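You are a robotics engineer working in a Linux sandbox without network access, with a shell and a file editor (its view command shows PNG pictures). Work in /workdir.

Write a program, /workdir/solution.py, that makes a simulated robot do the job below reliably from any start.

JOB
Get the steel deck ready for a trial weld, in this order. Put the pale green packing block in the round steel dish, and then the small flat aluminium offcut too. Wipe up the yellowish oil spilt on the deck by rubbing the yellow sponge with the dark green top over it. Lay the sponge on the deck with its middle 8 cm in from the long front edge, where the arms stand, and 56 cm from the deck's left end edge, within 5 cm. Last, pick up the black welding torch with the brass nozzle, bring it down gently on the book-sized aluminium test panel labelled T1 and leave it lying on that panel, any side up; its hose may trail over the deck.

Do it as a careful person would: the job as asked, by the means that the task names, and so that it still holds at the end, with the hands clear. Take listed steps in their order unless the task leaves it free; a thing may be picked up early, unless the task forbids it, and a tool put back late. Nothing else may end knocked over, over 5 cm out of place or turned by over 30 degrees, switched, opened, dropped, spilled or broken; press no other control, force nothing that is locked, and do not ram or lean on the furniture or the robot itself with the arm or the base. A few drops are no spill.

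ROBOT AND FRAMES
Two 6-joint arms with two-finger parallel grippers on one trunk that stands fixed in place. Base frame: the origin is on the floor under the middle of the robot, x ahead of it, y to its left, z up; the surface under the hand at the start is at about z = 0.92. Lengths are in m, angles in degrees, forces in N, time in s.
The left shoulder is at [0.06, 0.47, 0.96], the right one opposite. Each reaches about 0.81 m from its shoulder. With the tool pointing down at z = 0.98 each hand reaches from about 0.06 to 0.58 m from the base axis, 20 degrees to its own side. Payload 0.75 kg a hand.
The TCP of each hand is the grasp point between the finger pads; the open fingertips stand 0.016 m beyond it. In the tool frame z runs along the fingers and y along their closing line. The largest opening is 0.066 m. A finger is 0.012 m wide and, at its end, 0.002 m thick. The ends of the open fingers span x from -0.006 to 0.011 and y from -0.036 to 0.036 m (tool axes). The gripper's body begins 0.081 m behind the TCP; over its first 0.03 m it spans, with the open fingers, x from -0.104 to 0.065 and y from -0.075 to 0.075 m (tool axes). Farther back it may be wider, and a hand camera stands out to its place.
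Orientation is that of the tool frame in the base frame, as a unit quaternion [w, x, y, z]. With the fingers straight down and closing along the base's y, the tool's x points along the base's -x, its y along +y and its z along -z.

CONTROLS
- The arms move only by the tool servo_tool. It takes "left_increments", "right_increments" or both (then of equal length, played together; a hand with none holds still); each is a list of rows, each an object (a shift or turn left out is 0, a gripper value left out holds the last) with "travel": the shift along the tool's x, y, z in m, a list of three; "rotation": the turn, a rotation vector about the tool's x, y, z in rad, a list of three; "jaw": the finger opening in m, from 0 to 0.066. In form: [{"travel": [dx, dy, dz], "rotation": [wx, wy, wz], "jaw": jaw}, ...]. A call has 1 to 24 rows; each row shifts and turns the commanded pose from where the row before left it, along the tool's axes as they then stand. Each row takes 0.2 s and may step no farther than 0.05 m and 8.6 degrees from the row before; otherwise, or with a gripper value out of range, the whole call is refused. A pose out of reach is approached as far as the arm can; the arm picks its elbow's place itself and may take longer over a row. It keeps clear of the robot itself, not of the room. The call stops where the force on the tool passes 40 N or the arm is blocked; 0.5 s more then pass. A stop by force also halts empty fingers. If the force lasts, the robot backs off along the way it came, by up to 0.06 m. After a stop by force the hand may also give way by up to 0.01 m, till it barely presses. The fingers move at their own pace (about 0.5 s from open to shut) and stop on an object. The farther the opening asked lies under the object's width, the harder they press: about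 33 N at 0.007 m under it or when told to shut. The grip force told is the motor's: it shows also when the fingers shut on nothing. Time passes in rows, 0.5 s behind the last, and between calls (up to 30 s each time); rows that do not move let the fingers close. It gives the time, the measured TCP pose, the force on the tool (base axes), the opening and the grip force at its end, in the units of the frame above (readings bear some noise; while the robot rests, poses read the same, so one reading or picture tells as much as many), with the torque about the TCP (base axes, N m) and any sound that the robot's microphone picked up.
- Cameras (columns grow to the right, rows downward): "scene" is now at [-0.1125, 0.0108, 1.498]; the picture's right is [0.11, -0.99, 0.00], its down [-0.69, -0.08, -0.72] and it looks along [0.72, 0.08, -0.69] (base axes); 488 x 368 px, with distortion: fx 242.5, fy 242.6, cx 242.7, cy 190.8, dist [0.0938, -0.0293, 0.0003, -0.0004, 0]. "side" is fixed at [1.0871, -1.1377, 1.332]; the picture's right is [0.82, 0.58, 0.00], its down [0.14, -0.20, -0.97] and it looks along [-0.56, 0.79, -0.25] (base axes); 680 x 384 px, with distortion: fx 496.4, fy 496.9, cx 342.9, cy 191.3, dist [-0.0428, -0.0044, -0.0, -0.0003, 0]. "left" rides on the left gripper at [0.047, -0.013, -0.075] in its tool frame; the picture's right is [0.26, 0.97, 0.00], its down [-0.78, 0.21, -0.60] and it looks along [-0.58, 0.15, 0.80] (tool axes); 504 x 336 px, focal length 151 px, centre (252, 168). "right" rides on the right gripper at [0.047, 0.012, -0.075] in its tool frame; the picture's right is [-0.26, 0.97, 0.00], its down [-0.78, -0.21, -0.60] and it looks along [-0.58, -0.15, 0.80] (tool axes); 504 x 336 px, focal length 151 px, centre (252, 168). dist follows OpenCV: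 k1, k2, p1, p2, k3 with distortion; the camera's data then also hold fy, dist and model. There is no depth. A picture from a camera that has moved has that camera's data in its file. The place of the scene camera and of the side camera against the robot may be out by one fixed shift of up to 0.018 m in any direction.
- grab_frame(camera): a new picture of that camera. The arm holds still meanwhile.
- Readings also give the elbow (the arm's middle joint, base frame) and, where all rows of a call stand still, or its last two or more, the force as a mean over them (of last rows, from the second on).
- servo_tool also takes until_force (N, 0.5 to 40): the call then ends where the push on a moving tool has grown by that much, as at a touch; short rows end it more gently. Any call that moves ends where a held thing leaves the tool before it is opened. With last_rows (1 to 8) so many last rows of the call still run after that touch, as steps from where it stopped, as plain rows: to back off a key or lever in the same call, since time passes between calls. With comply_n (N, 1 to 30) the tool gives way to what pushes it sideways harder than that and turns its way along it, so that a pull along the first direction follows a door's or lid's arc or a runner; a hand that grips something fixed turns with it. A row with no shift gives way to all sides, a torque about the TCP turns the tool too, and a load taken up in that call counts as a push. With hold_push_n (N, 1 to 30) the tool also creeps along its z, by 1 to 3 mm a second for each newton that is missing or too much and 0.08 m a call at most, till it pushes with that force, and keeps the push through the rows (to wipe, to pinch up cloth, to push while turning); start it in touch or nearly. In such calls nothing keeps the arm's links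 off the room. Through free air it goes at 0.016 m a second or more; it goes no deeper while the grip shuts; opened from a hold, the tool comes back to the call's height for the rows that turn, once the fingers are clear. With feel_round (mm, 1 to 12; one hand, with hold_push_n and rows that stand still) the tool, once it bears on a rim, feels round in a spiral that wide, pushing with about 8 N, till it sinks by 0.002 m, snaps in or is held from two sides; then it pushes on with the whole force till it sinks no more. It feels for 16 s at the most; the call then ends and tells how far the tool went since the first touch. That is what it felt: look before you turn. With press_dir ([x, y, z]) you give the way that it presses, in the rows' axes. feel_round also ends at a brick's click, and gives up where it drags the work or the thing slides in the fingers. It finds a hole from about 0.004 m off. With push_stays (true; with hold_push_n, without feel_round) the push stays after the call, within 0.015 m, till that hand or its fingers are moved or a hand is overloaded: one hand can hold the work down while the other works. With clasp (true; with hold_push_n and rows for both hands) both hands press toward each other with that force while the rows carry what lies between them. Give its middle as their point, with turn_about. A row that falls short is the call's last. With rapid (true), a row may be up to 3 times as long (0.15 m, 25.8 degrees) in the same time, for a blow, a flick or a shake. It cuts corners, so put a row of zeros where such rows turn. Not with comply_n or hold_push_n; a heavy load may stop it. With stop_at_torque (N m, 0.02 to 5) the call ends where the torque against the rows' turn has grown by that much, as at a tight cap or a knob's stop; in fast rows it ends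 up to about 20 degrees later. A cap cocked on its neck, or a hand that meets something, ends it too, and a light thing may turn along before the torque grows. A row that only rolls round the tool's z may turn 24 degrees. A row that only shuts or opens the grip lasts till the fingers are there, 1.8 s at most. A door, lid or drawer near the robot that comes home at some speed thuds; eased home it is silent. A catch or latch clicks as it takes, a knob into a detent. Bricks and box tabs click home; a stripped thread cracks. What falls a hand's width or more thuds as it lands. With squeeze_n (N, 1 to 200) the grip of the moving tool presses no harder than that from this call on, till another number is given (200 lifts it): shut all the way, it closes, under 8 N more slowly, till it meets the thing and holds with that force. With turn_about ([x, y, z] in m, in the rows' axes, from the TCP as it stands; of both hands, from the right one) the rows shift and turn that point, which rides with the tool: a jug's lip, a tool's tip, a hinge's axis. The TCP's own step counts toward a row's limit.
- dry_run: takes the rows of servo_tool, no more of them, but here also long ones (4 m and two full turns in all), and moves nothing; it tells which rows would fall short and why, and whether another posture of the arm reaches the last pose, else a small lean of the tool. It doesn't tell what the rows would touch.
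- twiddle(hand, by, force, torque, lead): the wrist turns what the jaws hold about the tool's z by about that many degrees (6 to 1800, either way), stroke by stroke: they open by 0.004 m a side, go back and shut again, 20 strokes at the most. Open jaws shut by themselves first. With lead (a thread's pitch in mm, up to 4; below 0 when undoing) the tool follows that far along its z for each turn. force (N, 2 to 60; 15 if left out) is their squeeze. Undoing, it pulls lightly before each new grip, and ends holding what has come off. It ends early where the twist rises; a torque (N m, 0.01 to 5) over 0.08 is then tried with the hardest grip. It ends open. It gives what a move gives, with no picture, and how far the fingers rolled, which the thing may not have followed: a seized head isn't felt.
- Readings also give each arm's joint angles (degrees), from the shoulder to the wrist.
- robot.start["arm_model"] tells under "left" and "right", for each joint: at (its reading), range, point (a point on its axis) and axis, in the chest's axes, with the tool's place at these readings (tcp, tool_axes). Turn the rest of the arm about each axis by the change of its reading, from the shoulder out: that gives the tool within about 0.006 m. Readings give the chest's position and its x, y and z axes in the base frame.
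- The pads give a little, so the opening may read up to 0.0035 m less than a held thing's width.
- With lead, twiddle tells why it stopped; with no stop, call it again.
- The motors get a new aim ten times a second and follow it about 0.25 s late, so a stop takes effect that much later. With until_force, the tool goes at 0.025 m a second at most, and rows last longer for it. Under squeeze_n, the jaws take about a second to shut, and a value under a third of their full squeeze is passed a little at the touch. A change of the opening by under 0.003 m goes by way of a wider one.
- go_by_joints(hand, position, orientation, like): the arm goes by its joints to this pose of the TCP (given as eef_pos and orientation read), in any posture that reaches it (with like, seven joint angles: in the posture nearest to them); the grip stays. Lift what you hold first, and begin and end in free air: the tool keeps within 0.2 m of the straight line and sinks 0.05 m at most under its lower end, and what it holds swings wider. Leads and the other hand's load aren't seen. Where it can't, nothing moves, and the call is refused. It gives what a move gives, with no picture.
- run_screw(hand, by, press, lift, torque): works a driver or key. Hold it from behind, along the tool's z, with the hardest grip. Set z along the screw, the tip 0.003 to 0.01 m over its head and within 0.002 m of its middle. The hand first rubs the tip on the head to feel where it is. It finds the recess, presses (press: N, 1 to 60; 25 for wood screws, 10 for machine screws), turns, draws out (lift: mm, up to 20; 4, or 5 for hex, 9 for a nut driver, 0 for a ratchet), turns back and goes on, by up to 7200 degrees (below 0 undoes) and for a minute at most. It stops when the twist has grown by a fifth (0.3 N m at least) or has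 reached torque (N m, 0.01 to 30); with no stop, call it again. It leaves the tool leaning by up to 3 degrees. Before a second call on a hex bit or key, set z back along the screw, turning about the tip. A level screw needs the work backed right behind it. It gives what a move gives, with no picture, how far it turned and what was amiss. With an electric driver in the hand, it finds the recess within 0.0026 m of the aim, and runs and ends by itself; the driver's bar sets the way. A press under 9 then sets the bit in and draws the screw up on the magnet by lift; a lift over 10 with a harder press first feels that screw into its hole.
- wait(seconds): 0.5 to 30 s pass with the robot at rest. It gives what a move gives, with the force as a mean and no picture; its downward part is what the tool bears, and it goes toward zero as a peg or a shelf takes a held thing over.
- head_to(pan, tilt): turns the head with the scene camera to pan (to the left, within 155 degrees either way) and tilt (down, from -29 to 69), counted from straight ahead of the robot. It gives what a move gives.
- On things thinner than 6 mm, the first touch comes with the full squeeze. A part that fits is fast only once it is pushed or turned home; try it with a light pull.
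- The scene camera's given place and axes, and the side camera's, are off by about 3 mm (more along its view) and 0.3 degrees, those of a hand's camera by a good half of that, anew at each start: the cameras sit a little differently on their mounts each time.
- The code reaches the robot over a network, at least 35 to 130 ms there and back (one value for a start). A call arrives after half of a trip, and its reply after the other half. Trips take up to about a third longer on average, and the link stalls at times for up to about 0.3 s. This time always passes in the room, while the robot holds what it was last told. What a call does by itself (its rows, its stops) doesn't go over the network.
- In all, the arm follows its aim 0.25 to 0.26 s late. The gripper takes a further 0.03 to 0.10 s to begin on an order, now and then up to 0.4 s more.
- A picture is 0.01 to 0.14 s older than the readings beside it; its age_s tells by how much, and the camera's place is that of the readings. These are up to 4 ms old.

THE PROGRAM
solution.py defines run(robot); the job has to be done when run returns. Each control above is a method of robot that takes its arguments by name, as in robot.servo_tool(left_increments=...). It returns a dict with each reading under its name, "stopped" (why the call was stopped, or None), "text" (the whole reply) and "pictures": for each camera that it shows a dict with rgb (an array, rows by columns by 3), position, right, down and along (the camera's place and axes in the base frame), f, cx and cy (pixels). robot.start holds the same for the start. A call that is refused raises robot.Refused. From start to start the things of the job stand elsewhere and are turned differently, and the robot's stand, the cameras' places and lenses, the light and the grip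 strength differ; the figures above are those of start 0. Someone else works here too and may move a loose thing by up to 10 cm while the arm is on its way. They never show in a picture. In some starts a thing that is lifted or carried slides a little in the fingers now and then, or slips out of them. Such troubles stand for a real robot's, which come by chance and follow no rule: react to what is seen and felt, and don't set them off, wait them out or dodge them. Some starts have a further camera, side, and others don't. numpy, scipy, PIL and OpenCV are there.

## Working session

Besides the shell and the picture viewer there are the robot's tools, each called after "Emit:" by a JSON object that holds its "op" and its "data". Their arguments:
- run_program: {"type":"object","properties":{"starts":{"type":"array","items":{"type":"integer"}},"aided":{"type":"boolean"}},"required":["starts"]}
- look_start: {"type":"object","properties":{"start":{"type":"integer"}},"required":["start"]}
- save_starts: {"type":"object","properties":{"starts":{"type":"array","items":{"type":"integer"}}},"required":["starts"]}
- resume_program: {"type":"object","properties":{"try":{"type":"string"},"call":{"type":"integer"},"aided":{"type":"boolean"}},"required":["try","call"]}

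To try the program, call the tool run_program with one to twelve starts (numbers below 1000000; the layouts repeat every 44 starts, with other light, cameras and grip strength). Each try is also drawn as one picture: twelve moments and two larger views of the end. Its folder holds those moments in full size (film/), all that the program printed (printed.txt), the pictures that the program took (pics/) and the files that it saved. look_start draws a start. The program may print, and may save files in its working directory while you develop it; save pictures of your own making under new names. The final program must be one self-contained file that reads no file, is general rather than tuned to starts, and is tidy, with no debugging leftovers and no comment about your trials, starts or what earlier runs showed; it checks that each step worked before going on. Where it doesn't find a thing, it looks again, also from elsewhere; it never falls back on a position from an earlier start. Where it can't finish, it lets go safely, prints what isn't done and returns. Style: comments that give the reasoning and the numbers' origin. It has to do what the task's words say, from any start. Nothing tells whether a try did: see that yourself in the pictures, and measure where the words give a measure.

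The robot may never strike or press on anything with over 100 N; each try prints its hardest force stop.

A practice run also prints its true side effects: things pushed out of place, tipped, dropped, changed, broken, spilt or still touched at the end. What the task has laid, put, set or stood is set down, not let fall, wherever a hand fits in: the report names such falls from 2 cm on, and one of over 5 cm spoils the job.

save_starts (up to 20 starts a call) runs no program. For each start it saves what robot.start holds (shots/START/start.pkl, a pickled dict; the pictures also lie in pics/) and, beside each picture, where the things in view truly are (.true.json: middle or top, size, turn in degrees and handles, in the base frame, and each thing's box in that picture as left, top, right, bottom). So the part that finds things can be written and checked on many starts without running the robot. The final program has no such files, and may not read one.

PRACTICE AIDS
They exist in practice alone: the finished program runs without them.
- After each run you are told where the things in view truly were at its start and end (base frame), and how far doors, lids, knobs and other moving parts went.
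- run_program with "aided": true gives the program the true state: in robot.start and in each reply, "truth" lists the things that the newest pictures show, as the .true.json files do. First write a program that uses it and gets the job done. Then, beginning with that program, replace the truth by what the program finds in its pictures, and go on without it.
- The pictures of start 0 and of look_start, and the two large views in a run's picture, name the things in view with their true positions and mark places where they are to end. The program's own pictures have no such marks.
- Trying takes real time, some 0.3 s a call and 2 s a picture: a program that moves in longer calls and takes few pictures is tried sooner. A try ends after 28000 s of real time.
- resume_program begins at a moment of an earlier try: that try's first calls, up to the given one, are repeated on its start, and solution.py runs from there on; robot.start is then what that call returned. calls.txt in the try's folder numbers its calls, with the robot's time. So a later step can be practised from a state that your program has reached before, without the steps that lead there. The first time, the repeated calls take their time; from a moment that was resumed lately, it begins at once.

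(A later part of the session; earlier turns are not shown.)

```bash
cd /workdir && wc -l src/* && cat src/p0_head* src/p6_arm*
```

```text
  111 src/p0_head.py
  134 src/p1_view.py
  121 src/p2_solid.py
  102 src/p3_edges.py
   47 src/p4_deck.py
   69 src/p5_torch.py
  231 src/p6_arm.py
  140 src/p7_plan.py
  250 src/p8_cell.py
  280 src/p9_job.py
 1485 total
"""Gets the steel deck ready for a trial weld.

The head camera surveys the deck and says roughly where things are. The arm's
readings are some millimetres and degrees off, so every grasp is then aimed
with that hand's own camera, and every height is found by touch. Each step is
checked by eye or by the grip and is tried again from a new look if it failed.

Lengths are in m, forces in N, angles in rad unless a name says degrees.
"""
from collections import namedtuple

import cv2
import numpy as np
from scipy.optimize import least_squares
from scipy.spatial.transform import Rotation

DECK_Z = 0.92
UP = np.array([0.0, 0.0, 1.0])
SIDES = ("left", "right")

# The robot, from its description and its arm model.
SHOULDER = {"left": np.array([0.06, 0.47, 0.96]), "right": np.array([0.06, -0.47, 0.96])}
WRIST_TO_TCP = 0.2
# Upper arm and forearm measure 0.606. Near that stretch, friction reads as a
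# force that stops the arm, so it works well short of it where it can.
EASY_STRETCH, TRAVEL_STRETCH, FULL_STRETCH = 0.515, 0.55, 0.572
JAW_OPEN = 0.066
TRAVEL_Z = DECK_Z + 0.13    # an empty hand at any lean clears all that lies within its reach
TIP_BEYOND_TCP = 0.016

# The things' measured sizes: length, width, height.
PANEL_SIZE = (0.26, 0.15, 0.022)
BLOCK_SIZE = (0.072, 0.040, 0.016)
OFFCUT_SIZE = (0.060, 0.024, 0.006)
SPONGE_SIZE = (0.090, 0.060, 0.032)
PANEL_Z = DECK_Z + PANEL_SIZE[2]
DISH_RIM_RADIUS, DISH_RIM_Z = 0.073, DECK_Z + 0.042
DISH_FLOOR_RADIUS, DISH_FLOOR_Z = 0.065, DECK_Z + 0.014


class Setback(Exception):
    """A step went wrong in a way that a new look and another try may mend."""


# ---------------------------------------------------------------- geometry

def turn(vector):
    """Rotation matrix of a rotation vector."""
    return cv2.Rodrigues(np.asarray(vector, float))[0]


def heading(yaw):
    """Level unit vector at this yaw."""
    return np.array([np.cos(yaw), np.sin(yaw), 0.0])


def bearing(vector):
    return float(np.arctan2(vector[1], vector[0]))


def wrap(angle, period=2 * np.pi):
    return (angle + period / 2) % period - period / 2


def gap(a, b):
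    """Level distance between two points."""
    return float(np.hypot(a[0] - b[0], a[1] - b[1]))


def at_height(point, z):
    return np.array([point[0], point[1], z])


def oblong(length, width, z=0.0, radius=0.0):
    """Outline of a level rectangle about the origin, with rounded corners if asked."""
    points = []
    for quarter, (sx, sy) in enumerate(((1, 1), (-1, 1), (-1, -1), (1, -1))):
        corner = np.array([sx * (length / 2 - radius), sy * (width / 2 - radius), z])
        steps = np.linspace(0, 1, 4) if radius else [0.0]
        points += [corner + radius * heading((quarter + s) * np.pi / 2) for s in steps]
    return np.array(points)


def box(size):
    """Corners of a box that stands on the origin."""
    return np.vstack([oblong(*size[:2]), oblong(*size)])


def lattice(xs, ys, zs=(0.0,)):
    return np.array([(x, y, z) for x in xs for y in ys for z in zs], float)


class Pose:
    """Where a thing lies: the middle of its foot, the yaw of its long axis, and its size as it lies."""

    def __init__(self, point, yaw=0.0, size=None):
        self.point = np.array(point, float)
        self.yaw = float(yaw)
        self.size = size

    def place(self, local):
        return np.asarray(local) @ turn(self.yaw * UP).T + self.point

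    def local(self, points):
        return (np.asarray(points) - self.point) @ turn(self.yaw * UP)

    def inside(self, points):
        """How far inside its outline points lie, seen from above; negative outside."""
        return (np.array(self.size[:2]) / 2 - np.abs(self.local(points)[..., :2])).min(-1)


# ---------------------------------------------------------------- the arms

def tool_axes(yaw, pitch=0.0, roll=0.0):
    """Fingers down and closing across yaw, then leant forward (pitch) and to the left (roll)."""
    return turn(yaw * UP) @ turn([roll, 0, 0]) @ turn([0, -pitch, 0]) @ np.diag([-1.0, 1.0, -1.0])


def nearer_side(point):
    return min(SIDES, key=lambda side: gap(point, SHOULDER[side]))


def stretch(side, points, axes):
    """Distance from the shoulder to the wrist with the TCP at these points."""
    return np.linalg.norm(points - WRIST_TO_TCP * axes[:, 2] - SHOULDER[side], axis=-1)


def drawn_in(side, point, axes):
    """The point, moved level toward the shoulder as far as an easy stretch needs."""
    wrist = point - WRIST_TO_TCP * axes[:, 2] - SHOULDER[side]
    excess = np.hypot(wrist[0], wrist[1]) - np.sqrt(TRAVEL_STRETCH ** 2 - wrist[2] ** 2)
    return point - max(excess, 0.0) * heading(bearing(wrist))


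class Arm:
    """One arm. Poses are where the hand truly is, as far as its error has been seen."""

    def __init__(self, robot, side):
        self.robot, self.side = robot, side
        self.reading = robot.start
        self.aim, self.aim_axes = self.read_pose()      # what the servo was last told
        self.error = np.zeros(3)                        # lean about x and y, and rise
        self.camera_offsets = []                        # seen along the closing line
        self.load = None                                # corners of what it holds, in tool axes
        self.held_width = 0.0
        self.parked = False

    def read_pose(self):
        w, x, y, z = self.reading[self.side + "_orientation"]
        return np.array(self.reading[self.side + "_eef_pos"]), Rotation.from_quat([x, y, z, w]).as_matrix()

    @property
    def lean(self):
        return turn([self.error[0], self.error[1], 0.0])

    @property
    def point(self):
        return self.read_pose()[0] + self.error[2] * UP

    @property
    def axes(self):
        return self.lean @ self.read_pose()[1]

    @property
    def jaw(self):
        return self.reading[self.side + "_gripper_width"]

    def rows(self, aim, aim_axes, stride, jaw=None):
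        """Rows for a straight way from the present aim to a new one, which is noted as told."""
        spin = Rotation.from_matrix(self.aim_axes.T @ aim_axes).as_rotvec()
        shift = aim - self.aim
        count = int(max(1, np.ceil(np.linalg.norm(shift) / stride), np.ceil(np.linalg.norm(spin) / 0.14)))
        rows = [{"travel": (shift / count @ self.aim_axes @ turn(spin * i / count)).tolist(),
                 "rotation": (spin / count).tolist()} for i in range(count)]
        if jaw is not None:
            rows[0]["jaw"] = float(np.clip(jaw, 0.0, JAW_OPEN))
        self.aim, self.aim_axes = np.array(aim, float), aim_axes
        return rows

    def play(self, rows, **options):
        """Sends the rows; returns why they were stopped, if they were."""
        self.parked = False
        for first in range(0, len(rows), 24):
            self.reading = self.robot.servo_tool(**{self.side + "_increments": rows[first:first + 24]}, **options)
            if self.reading["stopped"] or "hold_push_n" in options:
                self.aim, self.aim_axes = self.read_pose()      # these leave the servo aiming where the tool is
            self.check_hold()
            if self.reading["stopped"]:
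                return self.reading["stopped"]
        return None

    def drive(self, aim, aim_axes, stride, jaw=None, **options):
        """Takes the aim straight to a new one; returns why the arm was stopped, if it was."""
        for _ in range(5):
            stopped = self.play(self.rows(aim, aim_axes, stride, jaw), **options)
            # Soft foam that only shifts in the fingers is also reported as gone. The grip says that it isn't.
            if "left the tool" not in (stopped or ""):
                return stopped
        return None

    def move(self, point, axes=None, jaw=None, stride=0.04, **options):
        axes = self.aim_axes if axes is None else self.lean.T @ axes
        return self.drive(np.asarray(point) - self.error[2] * UP, axes, stride, jaw, **options)

    def shift(self, by, stride=0.04):
        return self.drive(self.aim + by, self.aim_axes, stride)

    def set_jaw(self, jaw, **options):
        return self.drive(self.aim, self.aim_axes, 1.0, jaw, **options)

    def settle(self, point, within=0.002, tries=3, slack=0.0):
        """Friction and sag leave the tool up to 20 mm off its aim; this moves the aim to make up.

        Up to slack, an error in height is left as it is.
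        """
        for _ in range(tries):
            off = point - self.point
            off[2] -= np.clip(off[2], -slack, slack)
            if np.linalg.norm(off) < within or self.shift(0.85 * off * min(1.0, 0.02 / np.linalg.norm(off))):
                return

    def go(self, point, axes=None, jaw=None, stride=0.04):
        """A move through free air. Friction alone may stop one, so it gets a second, slower try."""
        axes = self.lean @ self.aim_axes if axes is None else axes
        if self.move(point, axes, jaw, stride) and self.move(point, axes, jaw, stride / 2):
            raise Setback(f"the {self.side} arm was stopped on its way")

    def rise(self, z, stride=0.02):
        """Up to this height by the readings: on its way up the tool trails its aim, the more so with a load."""
        for _ in range(5):
            if self.point[2] > z - 0.004:
                return
            self.shift(drawn_in(self.side, at_height(self.point, z + 0.004), self.axes) - self.point, stride)

    def travel(self, point, axes, jaw):
        """Takes the empty hand up, across above everything, and down to this pose."""
        self.rise(TRAVEL_Z - 0.02)
        if gap(point, self.point) > 0.03 or np.trace(axes.T @ self.axes) < 2.9:
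            self.go(drawn_in(self.side, at_height(point, max(point[2], TRAVEL_Z)), axes), axes, jaw)
        self.go(point, axes, jaw, 0.02)

    def park(self):
        """Out of the head camera's way and the other arm's."""
        if self.parked:
            return
        self.rise(TRAVEL_Z - 0.02)
        self.error = np.zeros(3)                # it goes with the posture
        point, axes = SHOULDER[self.side] + (0.21, 0.0, 0.19), tool_axes(0.0)
        self.go(point, axes, JAW_OPEN)
        # After a stop, the aim is known only to a degree or so. A move by joints sets it exactly.
        x, y, z, w = Rotation.from_matrix(axes).as_quat()
        self.reading = self.robot.go_by_joints(hand=self.side, position=point.tolist(), orientation=[w, x, y, z],
                                               like=self.reading[self.side + "_joint angles"])
        self.parked = True

    def lower(self, z):
        """Comes straight down, in short steps, on what should stop the TCP at about height z.

        On the way down, friction alone reads as 5 to 9 N upward. A touch is 4.5 N
        beyond what the last free steps read; a 4 mm step adds about as much again.
        """
        free = 11.0
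        while self.point[2] > z - 0.02:
            before = self.point[2]
            step = np.clip(before - (z + 0.01), 0.004, 0.012)
            stopped = self.shift(-step * UP)
            push = self.reading[self.side + "_contact_force"][2]
            if stopped or push > free + 4.5:
                self.shift(0.005 * UP)          # friction keeps it there, but now barely pressing
                return
            if before - self.point[2] > 0.75 * step:
                free = np.clip(push, 6.0, free)

    def shut(self, jaw, squeeze, thing):
        """Closes on a thing, and from now on watches that it stays."""
        self.set_jaw(jaw, squeeze_n=squeeze)
        self.set_jaw(jaw)                       # lets a soft grip finish closing
        self.load = (thing.place(box(thing.size)) - self.point) @ self.axes
        self.held_width = self.jaw
        self.check_hold()

    def check_hold(self):
        if self.load is None:
            return
        # Fingers that were told to stop at a width show a loss by their force alone.
        if self.jaw < 0.5 * self.held_width or self.reading[self.side + "_grasp_force"] < 1.5:
            self.load = None
            raise Setback(f"the {self.side} hand lost its grip")

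    def release(self, jaw):
        """Opens to this width, makes sure of it, and draws back along the fingers."""
        self.load, jaw = None, min(jaw, JAW_OPEN)
        if jaw < JAW_OPEN:
            self.set_jaw(jaw - 0.005, squeeze_n=200)        # a first little way lets a hard thing settle
        for _ in range(3):
            self.set_jaw(jaw, squeeze_n=200)
            if self.jaw > jaw - 0.001:
                break
            # The tips are dragging. A change of under 3 mm would not be made, hence the step back.
            self.drive(self.aim + 0.003 * UP, self.aim_axes, 1.0, min(self.jaw, jaw - 0.005))
        self.shift(-0.06 * self.axes[:, 2], 0.015)

    def hide_in(self, view):
        """Marks where this arm may stand in the head camera's picture."""
        cube = lattice((-1, 1), (-1, 1), (-1, 1))
        joints = (SHOULDER[self.side], np.array(self.reading[self.side + "_elbow"]),
                  self.point - WRIST_TO_TCP * self.axes[:, 2])
        for near, far in zip(joints, joints[1:]):
            view.hide(np.vstack([near + 0.035 * cube, far + 0.035 * cube]), 1)
        hand = np.vstack([cube * (0.075, 0.08, 0.06) - (0.02, 0, 0.14), cube * (0.01, 0.04, 0) + (0, 0, 0.016)])
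        for bulk in [hand] + ([] if self.load is None else [self.load]):
            view.hide(bulk @ self.axes.T + self.point, 3)

    def check_camera(self, view):
        """The camera sits a little off on its mount; the open fingers' inner edges show how far."""
        point, axes = self.read_pose()
        x, y = np.meshgrid(np.linspace(-0.002, 0.004, 7), np.arange(0.028, 0.041, 0.0001))
        edges = []
        for sign in (1, -1):
            across = np.stack([x, sign * y, np.full_like(x, TIP_BEYOND_TCP)], -1) @ axes.T + point
            light = sample(view.rgb.mean(2), view.project(across)).mean(1) + 1
            fall = np.log(light[:-12] / light[12:])
            if fall.max() < 0.5:
                return                  # something dark lies behind the fingertip
            edges.append(sign * np.average(y[6:-6, 0], weights=np.maximum(fall - fall.max() / 2, 0)))
        if abs(edges[0] - edges[1] - JAW_OPEN) < 0.005:
            self.camera_offsets.append(np.mean(edges))

    def look(self):
        view = View(self.robot.grab_frame(camera=self.side)["pictures"][self.side])
        if self.jaw > JAW_OPEN - 0.0005:
            self.check_camera(view)
        view.tcp, axes = self.read_pose()
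        view.eye -= axes[:, 1] * np.median(self.camera_offsets or [0.0])
        view.eye, view.axes = view.nudged(self.error)
        view.tcp = self.point
        for bulk in finger_bulks(self.jaw) + ([] if self.load is None else [self.load]):
            view.hide(bulk @ self.axes.T + self.point, 4)
        view.hidden[300:] = True        # the gripper's own body may show along the lower border
        return view.balance()
```

```bash
cd /workdir && cat src/p7_plan*
```

```text
# ---------------------------------------------------------------- choosing grips and places

# How a thing is taken: the opening beforehand, the share of its width that the
# fingers are told to close to, their force, how far their tips stay above the
# ground, the most pitch and roll in degrees, and the places along it.
Hold = namedtuple("Hold", "jaw shut_to squeeze tip_rise pitch roll offsets")
HOLDS = {
    # A hard squeeze on the block's sloping sides shoots it out of the fingers.
    "block": Hold(JAW_OPEN, 0.0, 8, 0.0, 45, 10, (0.0,)),
    # A rolled hand would pass over the 6 mm offcut with one fingertip.
    "offcut": Hold(0.056, 0.0, 200, 0.0, 45, 5, (0.0,)),
    # Squashed to 0.58 the foam pushes back with 7 N. The tips must not scrape when wiping.
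    # Rolled any further, the open fingers no longer straddle it.
    "sponge": Hold(JAW_OPEN, 0.58, 200, 0.011, 55, 15, (0.0, -0.01, -0.02, -0.028)),
    "nozzle": Hold(0.05, 0.0, 200, 0.0, 45, 15, (0.012,)),
    # The trigger ends 30 mm ahead of the rings; a finger pitched further would press it.
    "torch": Hold(JAW_OPEN, 0.0, 200, 0.0, 15, 20, (RINGS_AT[0],)),
}

# The gripper's body in tool axes, from the robot's description with 5 mm to spare.
BODY = np.vstack([lattice(np.linspace(-0.109, 0.07, 8), np.linspace(-0.08, 0.08, 7), (-0.076,)),
                  lattice((0.07,), np.linspace(-0.08, 0.08, 7), (-0.105, -0.135))])
# A finger is a wedge: points on its back, with y counted from its pad.
FINGER_BACK = np.array([(x, y, z) for y, z in ((0.002, 0.016), (0.012, 0.0), (0.025, -0.024), (0.04, -0.055))
                        for x in (-0.007, 0.009)])


def heights(things, points):
    """The height of what stands under each point. The one thing without a size is the round dish."""
    top = np.full(np.shape(points)[:-1], DECK_Z)
    for thing in things:
        if thing.size is None:
            radius = np.linalg.norm((points - thing.point)[..., :2], axis=-1)
            z = np.interp(radius, (DISH_FLOOR_RADIUS, DISH_RIM_RADIUS, DISH_RIM_RADIUS + 0.006),
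                          (DISH_FLOOR_Z, DISH_RIM_Z, DISH_RIM_Z), right=DECK_Z)
        else:
            z = np.where(thing.inside(points) > -0.003, thing.point[2] + thing.size[2], DECK_Z)
        top = np.maximum(top, z)
    return top


def footprint(size, margin=0.0):
    return lattice(np.linspace(-1, 1, 7) * (size[0] / 2 + margin), np.linspace(-1, 1, 5) * (size[1] / 2 + margin))


def facing(side, pose):
    """The pose of a thing whose ends are alike, with the yaw that points away from this shoulder."""
    outward = bearing(pose.point - SHOULDER[side])
    return Pose(pose.point, outward + wrap(pose.yaw - outward, np.pi), pose.size)


class Grip:
    """How a hand stands to a thing. Kept from pick to place, it sets the thing down level."""

    def __init__(self, name, side, pitch, roll=0.0, offset=0.0):
        self.name, self.side, self.hold = name, side, HOLDS[name]
        self.pitch, self.roll, self.offset = pitch, roll, offset

    def fingers(self, jaw):
        return np.vstack([(FINGER_BACK + (0, jaw / 2, 0)) * (1, sign, 1) for sign in (1, -1)])

    def axes(self, yaw):
        return tool_axes(yaw, self.pitch, self.roll)

    def point(self, pose, jaw):
        """The TCP that puts the fingertips at their height over the thing's foot, and neither below it."""
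        axes = self.axes(0.0)
        lower_tip = -(self.fingers(jaw) @ axes[2]).min()
        return pose.place((self.offset, 0.0, max(lower_tip, TIP_BEYOND_TCP + self.hold.tip_rise)))

    def squared(self):
        """The grip once the thing is lifted: flat sides turn square to the pads."""
        return Grip(self.name, self.side, self.pitch, 0.0, self.offset)

    def strain(self, spots, yaw, things, size=None):
        """How awkward it is to take a thing at these spots, or to put one of this size there.

        About 1 is easy; infinite is out of reach or would run into something.
        """
        jaw = self.hold.jaw if size is None else min(size[1] + 0.008, JAW_OPEN)
        axes, frame = self.axes(yaw), Pose(np.zeros(3), yaw)
        tcp = self.point(frame, jaw)
        bulk = np.vstack([BODY, self.fingers(jaw)]) @ axes.T + tcp
        if size is not None:
            bulk = np.vstack([bulk, frame.place(footprint(size))])
        spots = np.atleast_2d(spots)
        span = stretch(self.side, spots + tcp, axes)
        clash = (heights(things, spots[:, None] + bulk) - spots[:, None, 2] - bulk[:, 2]).max(1)
        outward = spots - SHOULDER[self.side]
        twist = np.abs(wrap(yaw - np.arctan2(outward[:, 1], outward[:, 0])))
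        cost = ((self.pitch / 0.45) ** 2 + 2 * abs(self.roll) / np.radians(self.hold.roll) + 60 * max(-self.offset, 0)
                + (np.maximum(span - EASY_STRETCH, 0) / 0.03) ** 2 + 0.2 * twist ** 2 + np.maximum(clash, 0) / 0.005)
        return np.where((span < FULL_STRETCH) & (clash < 0.01) & (twist < 2.6), cost, np.inf)


def grips_for(name, pose, things):
    """All ways to take a thing, easiest first: (strain, grip, the pose with the hand's yaw)."""
    hold, ways = HOLDS[name], []
    for side in SIDES:
        if gap(pose.point, SHOULDER[side]) > FULL_STRETCH + WRIST_TO_TCP + 0.03:
            continue
        faced = pose if name in ("torch", "nozzle") else facing(side, pose)
        for pitch, roll, offset in lattice(np.arange(0, hold.pitch + 1, 5), np.arange(-hold.roll, hold.roll + 1, 5),
                                           hold.offsets):
            grip = Grip(name, side, np.radians(pitch), np.radians(roll), offset)
            ways.append((float(grip.strain(faced.point, faced.yaw, things)[0]), grip, faced))
    return sorted((way for way in ways if way[0] < np.inf), key=lambda way: way[0])


def easiest(grip, places, things):
    """Of some (pose, drawback) places, the one where the held thing is put most easily: (cost, pose)."""
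    return min(((drawback + float(grip.strain(pose.point, pose.yaw, things, pose.size)[0]), pose)
                for pose, drawback in places), key=lambda way: way[0])


def wipe_path(grip, size, oil, things):
    """Poses of the sponge that take it over all of the oil: (cost, poses)."""
    middle = (oil.min(0) + oil.max(0)) / 2
    best = (np.inf, None)
    for yaw in bearing(middle - SHOULDER[grip.side]) + np.radians(np.arange(-90, 91, 15)):
        frame = Pose(middle, yaw)
        # The sponge's ends go 18 mm past the oil, for what the cameras and the
        # arm are off. The strokes go sideways till its middle is at the oil's edge.
        half = np.abs(frame.local(oil)).max(0)
        along, across = max(half[0] + 0.018 - size[0] / 2, 0.008), max(half[1], 0.025)
        turns = [(0, 0), (0, 1), (0, -1), (1, -1), (1, 1), (-1, 1), (-1, -1), (1, -1), (1, 1), (0, 1), (0, -1),
                 (-1, -1), (-1, 1), (0, 0)]
        shares = np.linspace(1, 0, 6)
        cost, poses = 0.0, []
        for u, v in turns:
            # A stroke is cut short where it would leave the reach or meet something.
            spots = frame.place(shares[:, None] * (u * along, v * across, 0.0))
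            strain = grip.strain(spots, yaw, things, size) + 10 * (1 - shares)
            cost += strain.min() / len(turns)
            poses.append(Pose(spots[strain.argmin()], yaw, size))
        if cost < best[0]:
            best = (cost, poses)
    return best
```

```bash
cd /workdir && cat src/p8_cell*
```

```text
# ---------------------------------------------------------------- knowing where things are, and moving them

HEAD_POSES = ((0, 48), (25, 45), (-25, 45), (0, 60), (0, 33))       # pan and tilt; the first shows the whole deck
# The least score that counts as a find, midway between those of true and of chance matches.
ENOUGH = {"panel": 0.38, "dish": 0.42, "block": 0.55, "offcut": 0.72, "sponge": 0.6, "torch": 0.28}


class Cell:
    """The robot and what it knows of the deck."""

    def __init__(self, robot):
        self.robot = robot
        self.arms = {side: Arm(robot, side) for side in SIDES}
        self.known = {}             # name: pose
        self.corner = None
        self.oil = None             # points of the spill, where the head camera saw them
        self.held_size = None       # of the thing last grasped, as it lay
        self.overview = None        # the head camera's last picture with the arms parked
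        self.by_head = {}           # where that camera, uncorrected, saw things that haven't been handled since
        self.head_errors = []       # from there to where a hand saw them

    def things(self, *without):
        return [pose for name, pose in self.known.items() if name not in without]

    def level_at(self, point):
        """The height of what a thing at this point lies on."""
        if "dish" in self.known and gap(point, self.known["dish"].point) < DISH_RIM_RADIUS:
            return DISH_FLOOR_Z
        return PANEL_Z if "panel" in self.known and self.known["panel"].inside(point) > 0 else DECK_Z

    def find(self, view, name, near=(0.5, 0.0), reach=0.75):
        """A thing's pose in a view, or None; and what the view tells of the hand's error."""
        if name == "nozzle":
            torch = self.known["torch"]
            return find_nozzle(view, torch, self.level_at(torch.place(NOZZLE_AT))), None
        if name in ("panel", "dish"):
            score, pose = find_panel(view) if name == "panel" else find_dish(view, near, reach)
            return (pose if score > ENOUGH[name] else None), None
        finder = {"block": find_block, "offcut": find_offcut, "sponge": find_sponge, "torch": find_torch}[name]
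        best = (ENOUGH[name], None, None)
        for z in (DECK_Z, PANEL_Z) + ((DISH_FLOOR_Z,) if name in ("block", "offcut") else ()):
            score, pose, *error = finder(view, z, near, reach)
            if pose is not None and (z == DISH_FLOOR_Z) == (self.level_at(pose.point) == DISH_FLOOR_Z):
                score -= 0.15 * (z != self.level_at(pose.point))
                if score > best[0]:
                    best = (score, pose, error[0] if error else None)
        return best[1:]

    def head_view(self):
        view = View(self.robot.grab_frame(camera="scene")["pictures"]["scene"])
        view.eye += self.head_error
        for arm in self.arms.values():
            arm.hide_in(view)
        return view.balance()

    @property
    def head_error(self):
        return np.median(self.head_errors or [np.zeros(3)], axis=0)

    def survey(self, *needed):
        """Parks the arms and looks over the deck, from other head poses too while something needed is missing."""
        for arm in self.arms.values():
            arm.park()
        self.by_head = {}
        for pan, tilt in HEAD_POSES:
            self.robot.head_to(pan=pan, tilt=tilt)
            view = self.head_view()
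            if (pan, tilt) == HEAD_POSES[0]:
                self.overview = view
            for name in ("panel", "dish", "block", "sponge", "torch", "nozzle"):
                if name not in self.by_head and (name != "nozzle" or "torch" in self.by_head):
                    pose, _ = self.find(view, name)
                    if pose is not None:
                        self.known[name], self.by_head[name] = pose, pose.point - self.head_error
            corner = None if "corner" in self.by_head else find_corner(view)
            if corner is not None:
                self.corner, self.by_head["corner"] = corner, corner.point - self.head_error
            if self.oil is None and self.corner is not None:
                # A spill is some 45 cm2; small patches of its colour are the fringes of other things.
                spills = [spots for spots in oil_spots(view, (0.5, 0.0), (0.25, 0.6), 0.06) if len(spots) > 100]
                self.oil = spills[0] - self.head_error if spills else None
            if self.oil is not None:
                self.by_head["oil"] = self.oil
            missing = [name for name in needed if name not in self.by_head]
            if not missing:
                if (pan, tilt) != HEAD_POSES[0]:
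                    self.robot.head_to(pan=HEAD_POSES[0][0], tilt=HEAD_POSES[0][1])
                return
        raise Setback("can't see the " + " or the ".join(missing))

    def glance(self, name):
        """Looks for a thing with the head, past the arms as they stand; returns its pose, or None."""
        pose, _ = self.find(self.head_view(), name)
        if pose is not None:
            self.known[name] = pose
        return pose

    def sight(self, arm, name, near=None, view=None):
        """Looks from the hand for a thing that may have been moved by 0.1 m; returns its pose, or None."""
        near = self.known[name].point if near is None else near
        pose, error = self.find(view or arm.look(), name, near, 0.13)
        if pose is None:
            return None
        self.known[name] = pose
        if name == "sponge":                    # its outline is large and crisp enough to tell the lean
            arm.error += error
        # The head camera is off by up to 18 mm and the hand by 10; more means that the thing was moved.
        seen = self.by_head.pop(name, None)
        if seen is not None and gap(seen, pose.point) < 0.035:
            self.head_errors.append(at_height(pose.point - seen, 0.0))
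        return pose

    def sight_again(self, arm, name):
        # Seen end on, the offcut may vanish in the glare. The last look then stands, and the grip tells the rest.
        if self.sight(arm, name) is None and name != "offcut":
            raise Setback(f"the {name} isn't where it was")
        return self.known[name]

    def use(self, side):
        self.arms[SIDES[side == SIDES[0]]].park()
        return self.arms[side]

    def take(self, name, onward):
        """Grasps a thing and returns the grip. onward(grip) tells what the next move would then cost."""
        for _ in range(4):
            ways = grips_for(name, self.known[name], self.things(name))
            if not ways:
                raise Setback(f"the {name} is out of reach")
            # The few easiest grips of each hand are enough to choose from.
            ways = [way for side in SIDES for way in [way for way in ways if way[1].side == side][:30]]
            _, grip, planned = min(ways, key=lambda way: way[0] + onward(way[1]))
            arm, axes = self.use(grip.side), grip.axes(planned.yaw)
            arm.travel(grip.point(planned, grip.hold.jaw) - 0.075 * axes[:, 2], axes, JAW_OPEN)
            pose = self.sight_again(arm, name)
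            if gap(pose.point, planned.point) < 0.03 and abs(wrap(pose.yaw - planned.yaw, np.pi)) < 0.2:
                self.close_in(arm, grip, planned.yaw)
                return grip
        raise Setback(f"the {name} doesn't stay in one place")

    def close_in(self, arm, grip, yaw):
        """Comes down on a thing that the hand has in sight, aiming anew on the way, and shuts on it."""
        name, hold = grip.name, grip.hold

        def aim():
            seen = self.known[name]
            pose = Pose(seen.point, yaw + wrap(seen.yaw - yaw, np.pi), seen.size)
            return pose, grip.point(pose, hold.jaw), grip.axes(pose.yaw)

        # The sponge leaves the open fingers 3 mm a side, so it needs more looks, and closer ones.
        for back in (0.055, 0.035, 0.026) if name == "sponge" else (0.05,):
            before, point, axes = aim()
            arm.go(point - back * axes[:, 2], axes, stride=0.015)
            arm.settle(point - back * axes[:, 2], 0.0015)
            if gap(self.sight_again(arm, name).point, before.point) > 0.02:
                raise Setback(f"the {name} has moved")
        pose, point, axes = aim()
        if name == "sponge":
            for back in (0.024, 0.017, 0.009, 0.0):
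                arm.settle(point - back * axes[:, 2], 0.0015, 3)
        else:
            above = point + (0.012 + min(pose.size[2], 0.016)) * UP
            arm.go(above, axes, hold.jaw, 0.01)
            arm.settle(above)
            arm.lower(point[2])
        if arm.point[2] > point[2] + 0.011:
            raise Setback(f"the fingers didn't get down round the {name}")
        arm.shut(hold.shut_to * pose.size[1], hold.squeeze, pose)
        self.held_size = self.known.pop(name).size
        self.by_head.pop(name, None)
        if not hold.shut_to and abs(arm.jaw / pose.size[1] - 0.95) > 0.3:
            arm.release(JAW_OPEN)
            raise Setback(f"the fingers missed the {name}")

    def ceiling(self, start, end):
        """The height of the tallest thing that a load would pass over on this straight way."""
        return heights(self.things(), np.linspace(start, end, 30)[:, None] + footprint((0.12, 0.12))).max()

    def carry(self, grip, pose, clearance=0.025):
        """Takes the held thing to above a pose. It goes low and gently, in case it slips."""
        arm = self.arms[grip.side]
        point, axes = grip.point(pose, arm.jaw), grip.axes(pose.yaw)
        z = max(self.ceiling(arm.point, point), pose.point[2]) + point[2] - pose.point[2] + clearance
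        arm.rise(z, 0.01)
        arm.go(drawn_in(arm.side, at_height(point, z + 0.005), axes), axes, stride=0.015)

    def set_down(self, grip, pose):
        """Lowers the held thing from above a pose till it touches, and lets go."""
        arm = self.arms[grip.side]
        point, axes = grip.point(pose, arm.jaw), grip.axes(pose.yaw)
        ground = heights(self.things(), pose.place(footprint(pose.size, 0.02))).max()
        above = at_height(point, min(arm.point[2], ground + point[2] - pose.point[2] + 0.015))
        arm.go(above, axes, stride=0.01)
        arm.settle(above, 0.003)
        arm.lower(point[2])
        if arm.point[2] > point[2] + 0.018:
            raise Setback(f"the {grip.name} met something on its way down")
        self.known[grip.name] = Pose(pose.point + at_height(arm.point - point, 0.0), pose.yaw, pose.size)
        arm.release(pose.size[1] + 0.008)
        # The sponge is light and barely narrower than the opening, so it may cling.
        for _ in range(3 if grip.name == "sponge" else 0):
            if self.sight(arm, "sponge"):
                return
            arm.go(point + 0.01 * UP, stride=0.01)
            arm.lower(point[2])
            arm.set_jaw(pose.size[1] - 0.005)
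            arm.release(JAW_OPEN)

    def stage(self, grip, size, onward, drawback=None):
        """Sets the held thing down on bare deck, where a hand can take it easily for what is next.

        onward(grip) is what that would cost, and drawback(spots) counts against some places.
        """
        things, view = self.things(), self.overview
        options = [Grip(grip.name, side, np.radians(pitch))
                   for side in SIDES for pitch in np.arange(0, grip.hold.pitch + 1, 10)]
        options = [(onward(option), option) for option in options]
        cluttered = ((np.abs(view.green) > 0.06) | (view.light < 0.5)).astype(np.float32)      # tools and hose
        oil = np.zeros((0, 3)) if self.oil is None or "oil" in self.finished else self.oil[::5] + self.head_error
        best = (np.inf, None)
        for yaw in np.radians(np.arange(0, 360, 15)):
            spots = lattice(np.arange(0.24, 0.56, 0.015), np.arange(-0.5, 0.4, 0.015), (DECK_Z,))
            frame = Pose(np.zeros(3), yaw, size)
            area = spots[:, None] + frame.place(footprint(size, 0.015))
            spots = spots[(sample(cluttered, view.project(area)).max(1) < 0.5) & (heights(things, area).max(1) == DECK_Z)
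                          & (self.corner.local(area)[..., 0].min(1) > 0.01)]
            cost = grip.strain(spots, yaw, things, size) + (drawback(spots) if drawback else 0.0)
            spots, cost = spots[cost < np.inf], cost[cost < np.inf]
            if len(spots) == 0:
                continue
            cost += 3 * np.linalg.norm(spots - self.arms[grip.side].point, axis=1)
            cost += 4 * (frame.inside(oil - spots[:, None]) > -0.012).any(1)
            outward = {side: np.arctan2(*(spots - SHOULDER[side])[:, 1::-1].T) for side in SIDES}
            cost += np.min([np.where(np.abs(wrap(yaw + flip - outward[option.side])) < 1.45,
                                     next_cost + option.strain(spots, yaw + flip, things), np.inf)
                            for next_cost, option in options if next_cost < np.inf for flip in (0.0, np.pi)], axis=0)
            if cost.min() < best[0]:
                best = (cost.min(), Pose(spots[cost.argmin()], yaw, size))
        if best[1] is None:
            raise Setback(f"no free place to set the {grip.name} down")
        self.carry(grip, best[1])
        self.set_down(grip, best[1])

    def let_go(self):
        """Whatever a hand still holds is brought down till it rests; then the hands open and rise."""
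        for arm in self.arms.values():
            if arm.load is not None:
                arm.load = None
                arm.lower(self.level_at(arm.point) + TIP_BEYOND_TCP + 0.01)
            if not arm.parked:
                arm.release(JAW_OPEN)
```

```bash
cd /workdir && cat src/p9_job*
```

```text
# ---------------------------------------------------------------- the job

RELAY_COST = 5.0                # setting a thing down for the other hand, in units of Grip.strain
SPONGE_GOAL = (0.08, -0.56, 0.0)    # from the deck's front left corner, as the job says
SPRING_BACK = 0.3               # the share of a turn that the hose takes back once the torch is let go


class Job(Cell):
    """Each step does one move from a new survey, and returns True once it sees that its work is done."""

    def __init__(self, robot):
        super().__init__(robot)
        self.finished = set()       # the things that were last set down at their goal, and the oil once gone
        self.mishap = None          # where a hand was when something last went wrong
        self.torch_tries = 0

    def insist(self, step, *args, rounds=10):
        for _ in range(rounds):
            try:
                if step(*args):
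                    return True
            except Setback as setback:
                print("Trying again:", setback)
                self.mishap = next((arm.point for arm in self.arms.values() if not arm.parked), None)
                self.let_go()
        return False

    # ---- the block and the offcut

    def search_offcut(self):
        """The head camera barely shows the offcut, so a hand looks: where it should be, then round about."""
        panel = self.known["panel"]
        hints = [self.known.pop("offcut").point] if "offcut" in self.known else []
        hints += [point for point in (self.mishap, panel.point) if point is not None]
        around = [hint + 0.11 * heading(yaw) for hint in hints for yaw in panel.yaw + np.arange(6) * np.pi / 3]
        for spot in hints + around:
            side = nearer_side(spot)
            # The picture is widest along the closing line, so that goes along the panel.
            axes = tool_axes(facing(side, Pose(spot, panel.yaw + np.pi / 2)).yaw)
            arm = self.use(side)
            arm.travel(drawn_in(side, at_height(spot, PANEL_Z + 0.12), axes), axes, JAW_OPEN)
            if self.sight(arm, "offcut", spot):
                return
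        raise Setback("can't see the offcut")

    def dish_places(self, name):
        """(pose, drawback) pairs in the dish: the block to one side, the offcut in the room left beside it."""
        middle = at_height(self.known["dish"].point, DISH_FLOOR_Z)
        if name == "block":
            return [(Pose(middle + sign * 0.016 * heading(yaw + np.pi / 2), yaw, BLOCK_SIZE), 0.0)
                    for yaw in np.radians(np.arange(0, 360, 20)) for sign in (1, -1)]
        block = self.known["block"]
        along, across, _ = block.local(middle)
        # 45 mm between their middles leaves room for a finger. On top of the block is the last resort.
        spots = [(at_height(block.place((along, np.copysign(apart, across), 0)), DISH_FLOOR_Z), drawback)
                 for apart, drawback in ((0.045, 0.0), (0.04, 1.0))]
        spots.append((at_height(block.point, DISH_FLOOR_Z + BLOCK_SIZE[2]), RELAY_COST + 2))
        return [(Pose(spot, block.yaw + flip, OFFCUT_SIZE), drawback) for spot, drawback in spots for flip in (0, np.pi)]

    def in_dish(self, name):
        return gap(self.known[name].point, self.known["dish"].point) < DISH_FLOOR_RADIUS

    def put_in_dish(self, name):
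        self.survey("corner", "panel", "dish", *{name} - {"offcut"})
        if name == "offcut" and (name not in self.known or self.mishap is not None):
            self.search_offcut()
        self.mishap = None
        # One that has fallen in is taken again and set down, if the fingers fit round it.
        if self.in_dish(name) and (name in self.finished or not grips_for(name, self.known[name], self.things(name))):
            return True

        def to_dish(grip):
            return easiest(grip.squared(), self.dish_places(name), self.things(name))

        def onward(grip):
            return min(to_dish(grip)[0], RELAY_COST * (3 if grip.side == nearer else 1))

        nearer = nearer_side(self.known["dish"].point)
        self.finished.discard(name)
        grip = self.take(name, onward).squared()
        arm = self.arms[grip.side]
        cost, pose = to_dish(grip)
        for _ in range(3):
            if cost > RELAY_COST + 3:
                break
            # The camera looks ahead of the fingers; from a little behind, it shows the whole dish.
            self.carry(grip, Pose(pose.place((-0.07 * np.sin(grip.pitch), 0, 0)), pose.yaw, pose.size))
            view = arm.look()
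            if not (self.sight(arm, "dish", view=view) or self.glance("dish")):
                break
            if name == "offcut":
                self.sight(arm, "block", self.known["dish"].point, view)
            cost, better = to_dish(grip)
            if cost <= RELAY_COST + 3 and gap(better.point, pose.point) < 0.04:
                self.set_down(grip, better)
                self.finished.add(name)
                return bool(self.sight(arm, name)) and self.in_dish(name)
            pose = better
        self.stage(grip, pose.size, self.known["dish"].point)
        return False

    # ---- the sponge

    def swing_sponge(self):
        """Turns a sponge that lies too far off and crosswise, by a low push on its farther end."""
        side = nearer_side(self.known["sponge"].point)
        arm, outward = self.use(side), bearing(self.known["sponge"].point - SHOULDER[side])
        axes = tool_axes(outward, np.radians(35))
        arm.travel(drawn_in(side, self.known["sponge"].point + 0.09 * UP - 0.06 * heading(outward), axes), axes, JAW_OPEN)
        if not self.sight(arm, "sponge"):
            raise Setback("the sponge isn't where it was")
        sponge = facing(side, self.known["sponge"])
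        askew = wrap(sponge.yaw - outward)
        if abs(askew) < 0.5:
            raise Setback("the sponge is out of reach")
        # Pushed 30 mm from its middle, it pivots about as far on the other side. A tip
        # 10 mm above the deck pushes it too low to tip it over.
        pivot, flank = np.array([-0.03, 0.0, 0.0]), np.copysign(sponge.size[1] / 2, askew)
        tips = [sponge.place((0.03, flank + np.copysign(0.02, flank), 0.01))]
        for swung in np.linspace(0, np.clip(askew, -0.9, 0.9), 4):
            tips.append(Pose(sponge.place(pivot), sponge.yaw - swung).place((0.03, flank, 0.01) - pivot))
        points = np.array(tips) - TIP_BEYOND_TCP * axes[:, 2]
        arm.go(points[0] + 0.04 * UP, axes, 0.0, 0.02)
        arm.go(points[0], stride=0.01)
        arm.settle(points[0], 0.003)
        for step in np.diff(points, axis=0):
            if arm.shift(step, 0.006):
                break
        arm.shift(-0.06 * axes[:, 2], 0.015)

    def wipe(self, grip, size):
        """Rubs the held sponge over the oil until the head camera sees none left."""
        arm = self.arms[grip.side]
        spill = self.oil + self.head_error
        middle, left_over = spill.mean(0), spill
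        for _ in range(4):
            _, poses = wipe_path(grip, size, left_over, self.things())
            if poses is None:
                break
            self.carry(grip, poses[0])
            start, axes = grip.point(poses[0], arm.jaw), grip.axes(poses[0].yaw)
            arm.go(start + 0.015 * UP, axes, stride=0.01)
            arm.lower(start[2])
            for pose in poses[1:]:
                arm.move(at_height(grip.point(pose, arm.jaw), arm.point[2]), axes, stride=0.012,
                         hold_push_n=3, press_dir=(-UP @ arm.aim_axes).tolist())
                arm.check_hold()
            # 0.18 m toward its own side, the hand is out of the head camera's way. It avoids having to go high.
            aside = [middle + (ahead, np.copysign(0.18, SHOULDER[grip.side][1]), 0) for ahead in (0, 0.03, 0.06, 0.09)]
            places = [(Pose(spot, poses[0].yaw, size), 100 * (self.ceiling(middle, spot) - DECK_Z)) for spot in aside]
            self.carry(grip, min(places, key=lambda place: place[1])[0])
            view = self.head_view()
            # A streak too thin for full colour still comes to a quarter of it.
            traces = [spots for spots in oil_spots(view, middle, (0.12, 0.12), 0.04)
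                      if np.linalg.norm(spill - spots.mean(0), axis=1).min() < 0.02]
            if not traces and view.look_up(spill)[1].mean() > 0.9:
                self.finished.add("oil")
                self.carry(grip, poses[0])
                return
            left_over = np.vstack(traces or [spill])

    def wipe_and_lay(self):
        self.survey("corner", "oil", "sponge")
        goal, size = self.corner.place(SPONGE_GOAL), self.known["sponge"].size
        # The job allows 50 mm; the rest is for the camera's error.
        if {"oil", "sponge"} <= self.finished and gap(self.known["sponge"].point, goal) < 0.03:
            return True
        if not grips_for("sponge", self.known["sponge"], self.things("sponge")):
            self.swing_sponge()
            return False

        def to_goal(grip):
            spots = [goal] + [goal + off * heading(yaw) for off in (0.012, 0.024) for yaw in np.arange(6) * np.pi / 3]
            places = [(Pose(spot, yaw, size), 100 * gap(spot, goal))
                      for spot in spots for yaw in np.radians(np.arange(0, 360, 20))]
            return easiest(grip, places, self.things("sponge"))

        costs = {}

        def onward(grip):
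            key = (grip.side, grip.pitch, grip.offset)
            if key not in costs:
                costs[key] = (to_goal(grip.squared()) if "oil" in self.finished else
                              wipe_path(grip.squared(), size, self.oil + self.head_error, self.things("sponge")))[0]
            # Taken near its end, or askew by its upper edge, it would work loose in the rubbing.
            return min(costs[key] + 100 * abs(grip.offset) + 60 * abs(grip.roll), 2 * RELAY_COST)

        self.finished.discard("sponge")
        grip = self.take("sponge", onward)
        fit_to_wipe, grip, size = onward(grip) < 2 * RELAY_COST, grip.squared(), self.held_size
        if "oil" not in self.finished and fit_to_wipe:
            self.wipe(grip, size)
        cost, pose = to_goal(grip)
        if "oil" in self.finished and cost < np.inf:
            self.carry(grip, pose)
            self.set_down(grip, pose)
            self.finished.add("sponge")
        else:
            self.stage(grip, size, goal if "oil" in self.finished else self.oil.mean(0), keep_off=goal)
        return False

    # ---- the torch

    def draw_torch_near(self):
        """The handle lies beyond reach, but the nozzle doesn't: lifts that a little and draws the torch in."""
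        rings = self.known["torch"].place(RINGS_AT)
        arm = self.arms[self.take("nozzle", lambda grip: 0.0).side]
        inward = at_height(SHOULDER[arm.side] - rings, 0.0)
        # At 0.565 from the shoulder the handle takes a hand that is nearly upright.
        pull = inward * max(1 - 0.565 / np.linalg.norm(inward), 0.05)
        end = arm.point + pull
        arm.rise(PANEL_Z + 0.024, 0.008)
        arm.shift(at_height(end - arm.point, 0.0), 0.008)
        arm.check_hold()
        ground = heights([self.known["panel"]], arm.point + footprint((0.03, 0.03))).max()
        arm.lower(ground + TIP_BEYOND_TCP)
        arm.release(0.05)

    def torch_places(self, torch):
        """(pose, drawback) pairs that keep nozzle and rings on the panel, also after the hose has sprung back."""
        panel, places = self.known["panel"], []
        bearers = np.array([NOZZLE_AT, RINGS_AT])
        for swing in np.radians(np.arange(-100, 81, 5)):
            laid, sprung = (Pose(np.zeros(3), torch.yaw + share * swing).place(bearers) for share in (1, 1 - SPRING_BACK))
            points = np.vstack([laid, sprung])
            spots = panel.place(lattice(np.arange(-0.1, 0.101, 0.005), np.arange(-0.06, 0.061, 0.005), (PANEL_SIZE[2],)))
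            margin = panel.inside(spots[:, None] + points).min(1)
            drawback = (max(0.035 - margin.max(), 0) / 0.012) ** 2 + abs(swing)
            places.append((Pose(spots[margin.argmax()], torch.yaw + swing, HANDLE_SIZE), drawback))
        return places

    def lay_torch(self):
        self.survey("panel", "torch", "nozzle")
        panel, torch, nozzle = (self.known[name] for name in ("panel", "torch", "nozzle"))
        margin = panel.inside(np.array([torch.place(RINGS_AT), nozzle.point])).min()
        if "torch" in self.finished and (margin > 0.0 or self.torch_tries > 2 and panel.inside(torch.point) > 0.02):
            return True
        ways = grips_for("torch", torch, self.things("torch", "nozzle"))
        if not ways or ways[0][0] > 6.5:
            self.draw_torch_near()
            return False
        self.finished.discard("torch")
        grip = self.take("torch", lambda grip: 0.0)
        arm = self.arms[grip.side]
        nozzle = self.known.pop("nozzle")
        held = Pose(arm.point, bearing(np.cross(arm.axes[:, 1], UP)))
        # The round handle may be rolled a little on the way. A nozzle that lay higher than the handle is dipped level.
        dip = np.clip((nozzle.point[2] - torch.point[2]) / -NOZZLE_AT[0], 0.0, None)
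        places = self.torch_places(held)
        options = [Grip("torch", grip.side, grip.pitch - dip, grip.roll + roll, grip.offset)
                   for roll in np.radians((-15, 0, 15))]
        (cost, pose), grip = min(((easiest(option, places, self.things()), option) for option in options),
                                 key=lambda way: way[0][0] + 4 * abs(way[1].roll - grip.roll))
        if cost == np.inf:
            raise Setback("the panel is out of reach")
        # Drawn in nose first, like a trailer, the hose lines up behind the torch and has less to spring back.
        self.carry(grip, Pose(pose.place((0.15, 0, 0)), pose.yaw, pose.size), 0.035)
        self.carry(grip, pose, 0.035)
        self.set_down(grip, pose)
        self.finished.add("torch")
        self.torch_tries += 1
        return False


def run(robot):
    job = Job(robot)
    steps = [("put the block in the dish", job.put_in_dish, "block"),
             ("put the offcut in the dish", job.put_in_dish, "offcut"),
             ("wipe up the oil and lay the sponge down", job.wipe_and_lay),
             ("lay the torch on the panel", job.lay_torch)]
    try:
        while steps and job.insist(*steps[0][1:]):
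            steps.pop(0)
    except robot.Refused as refusal:
        print("A call was refused:", refusal)
    job.let_go()
    for words, *_ in steps:
        print("Not done:", words)
    if not steps:
        print("All done.")
```

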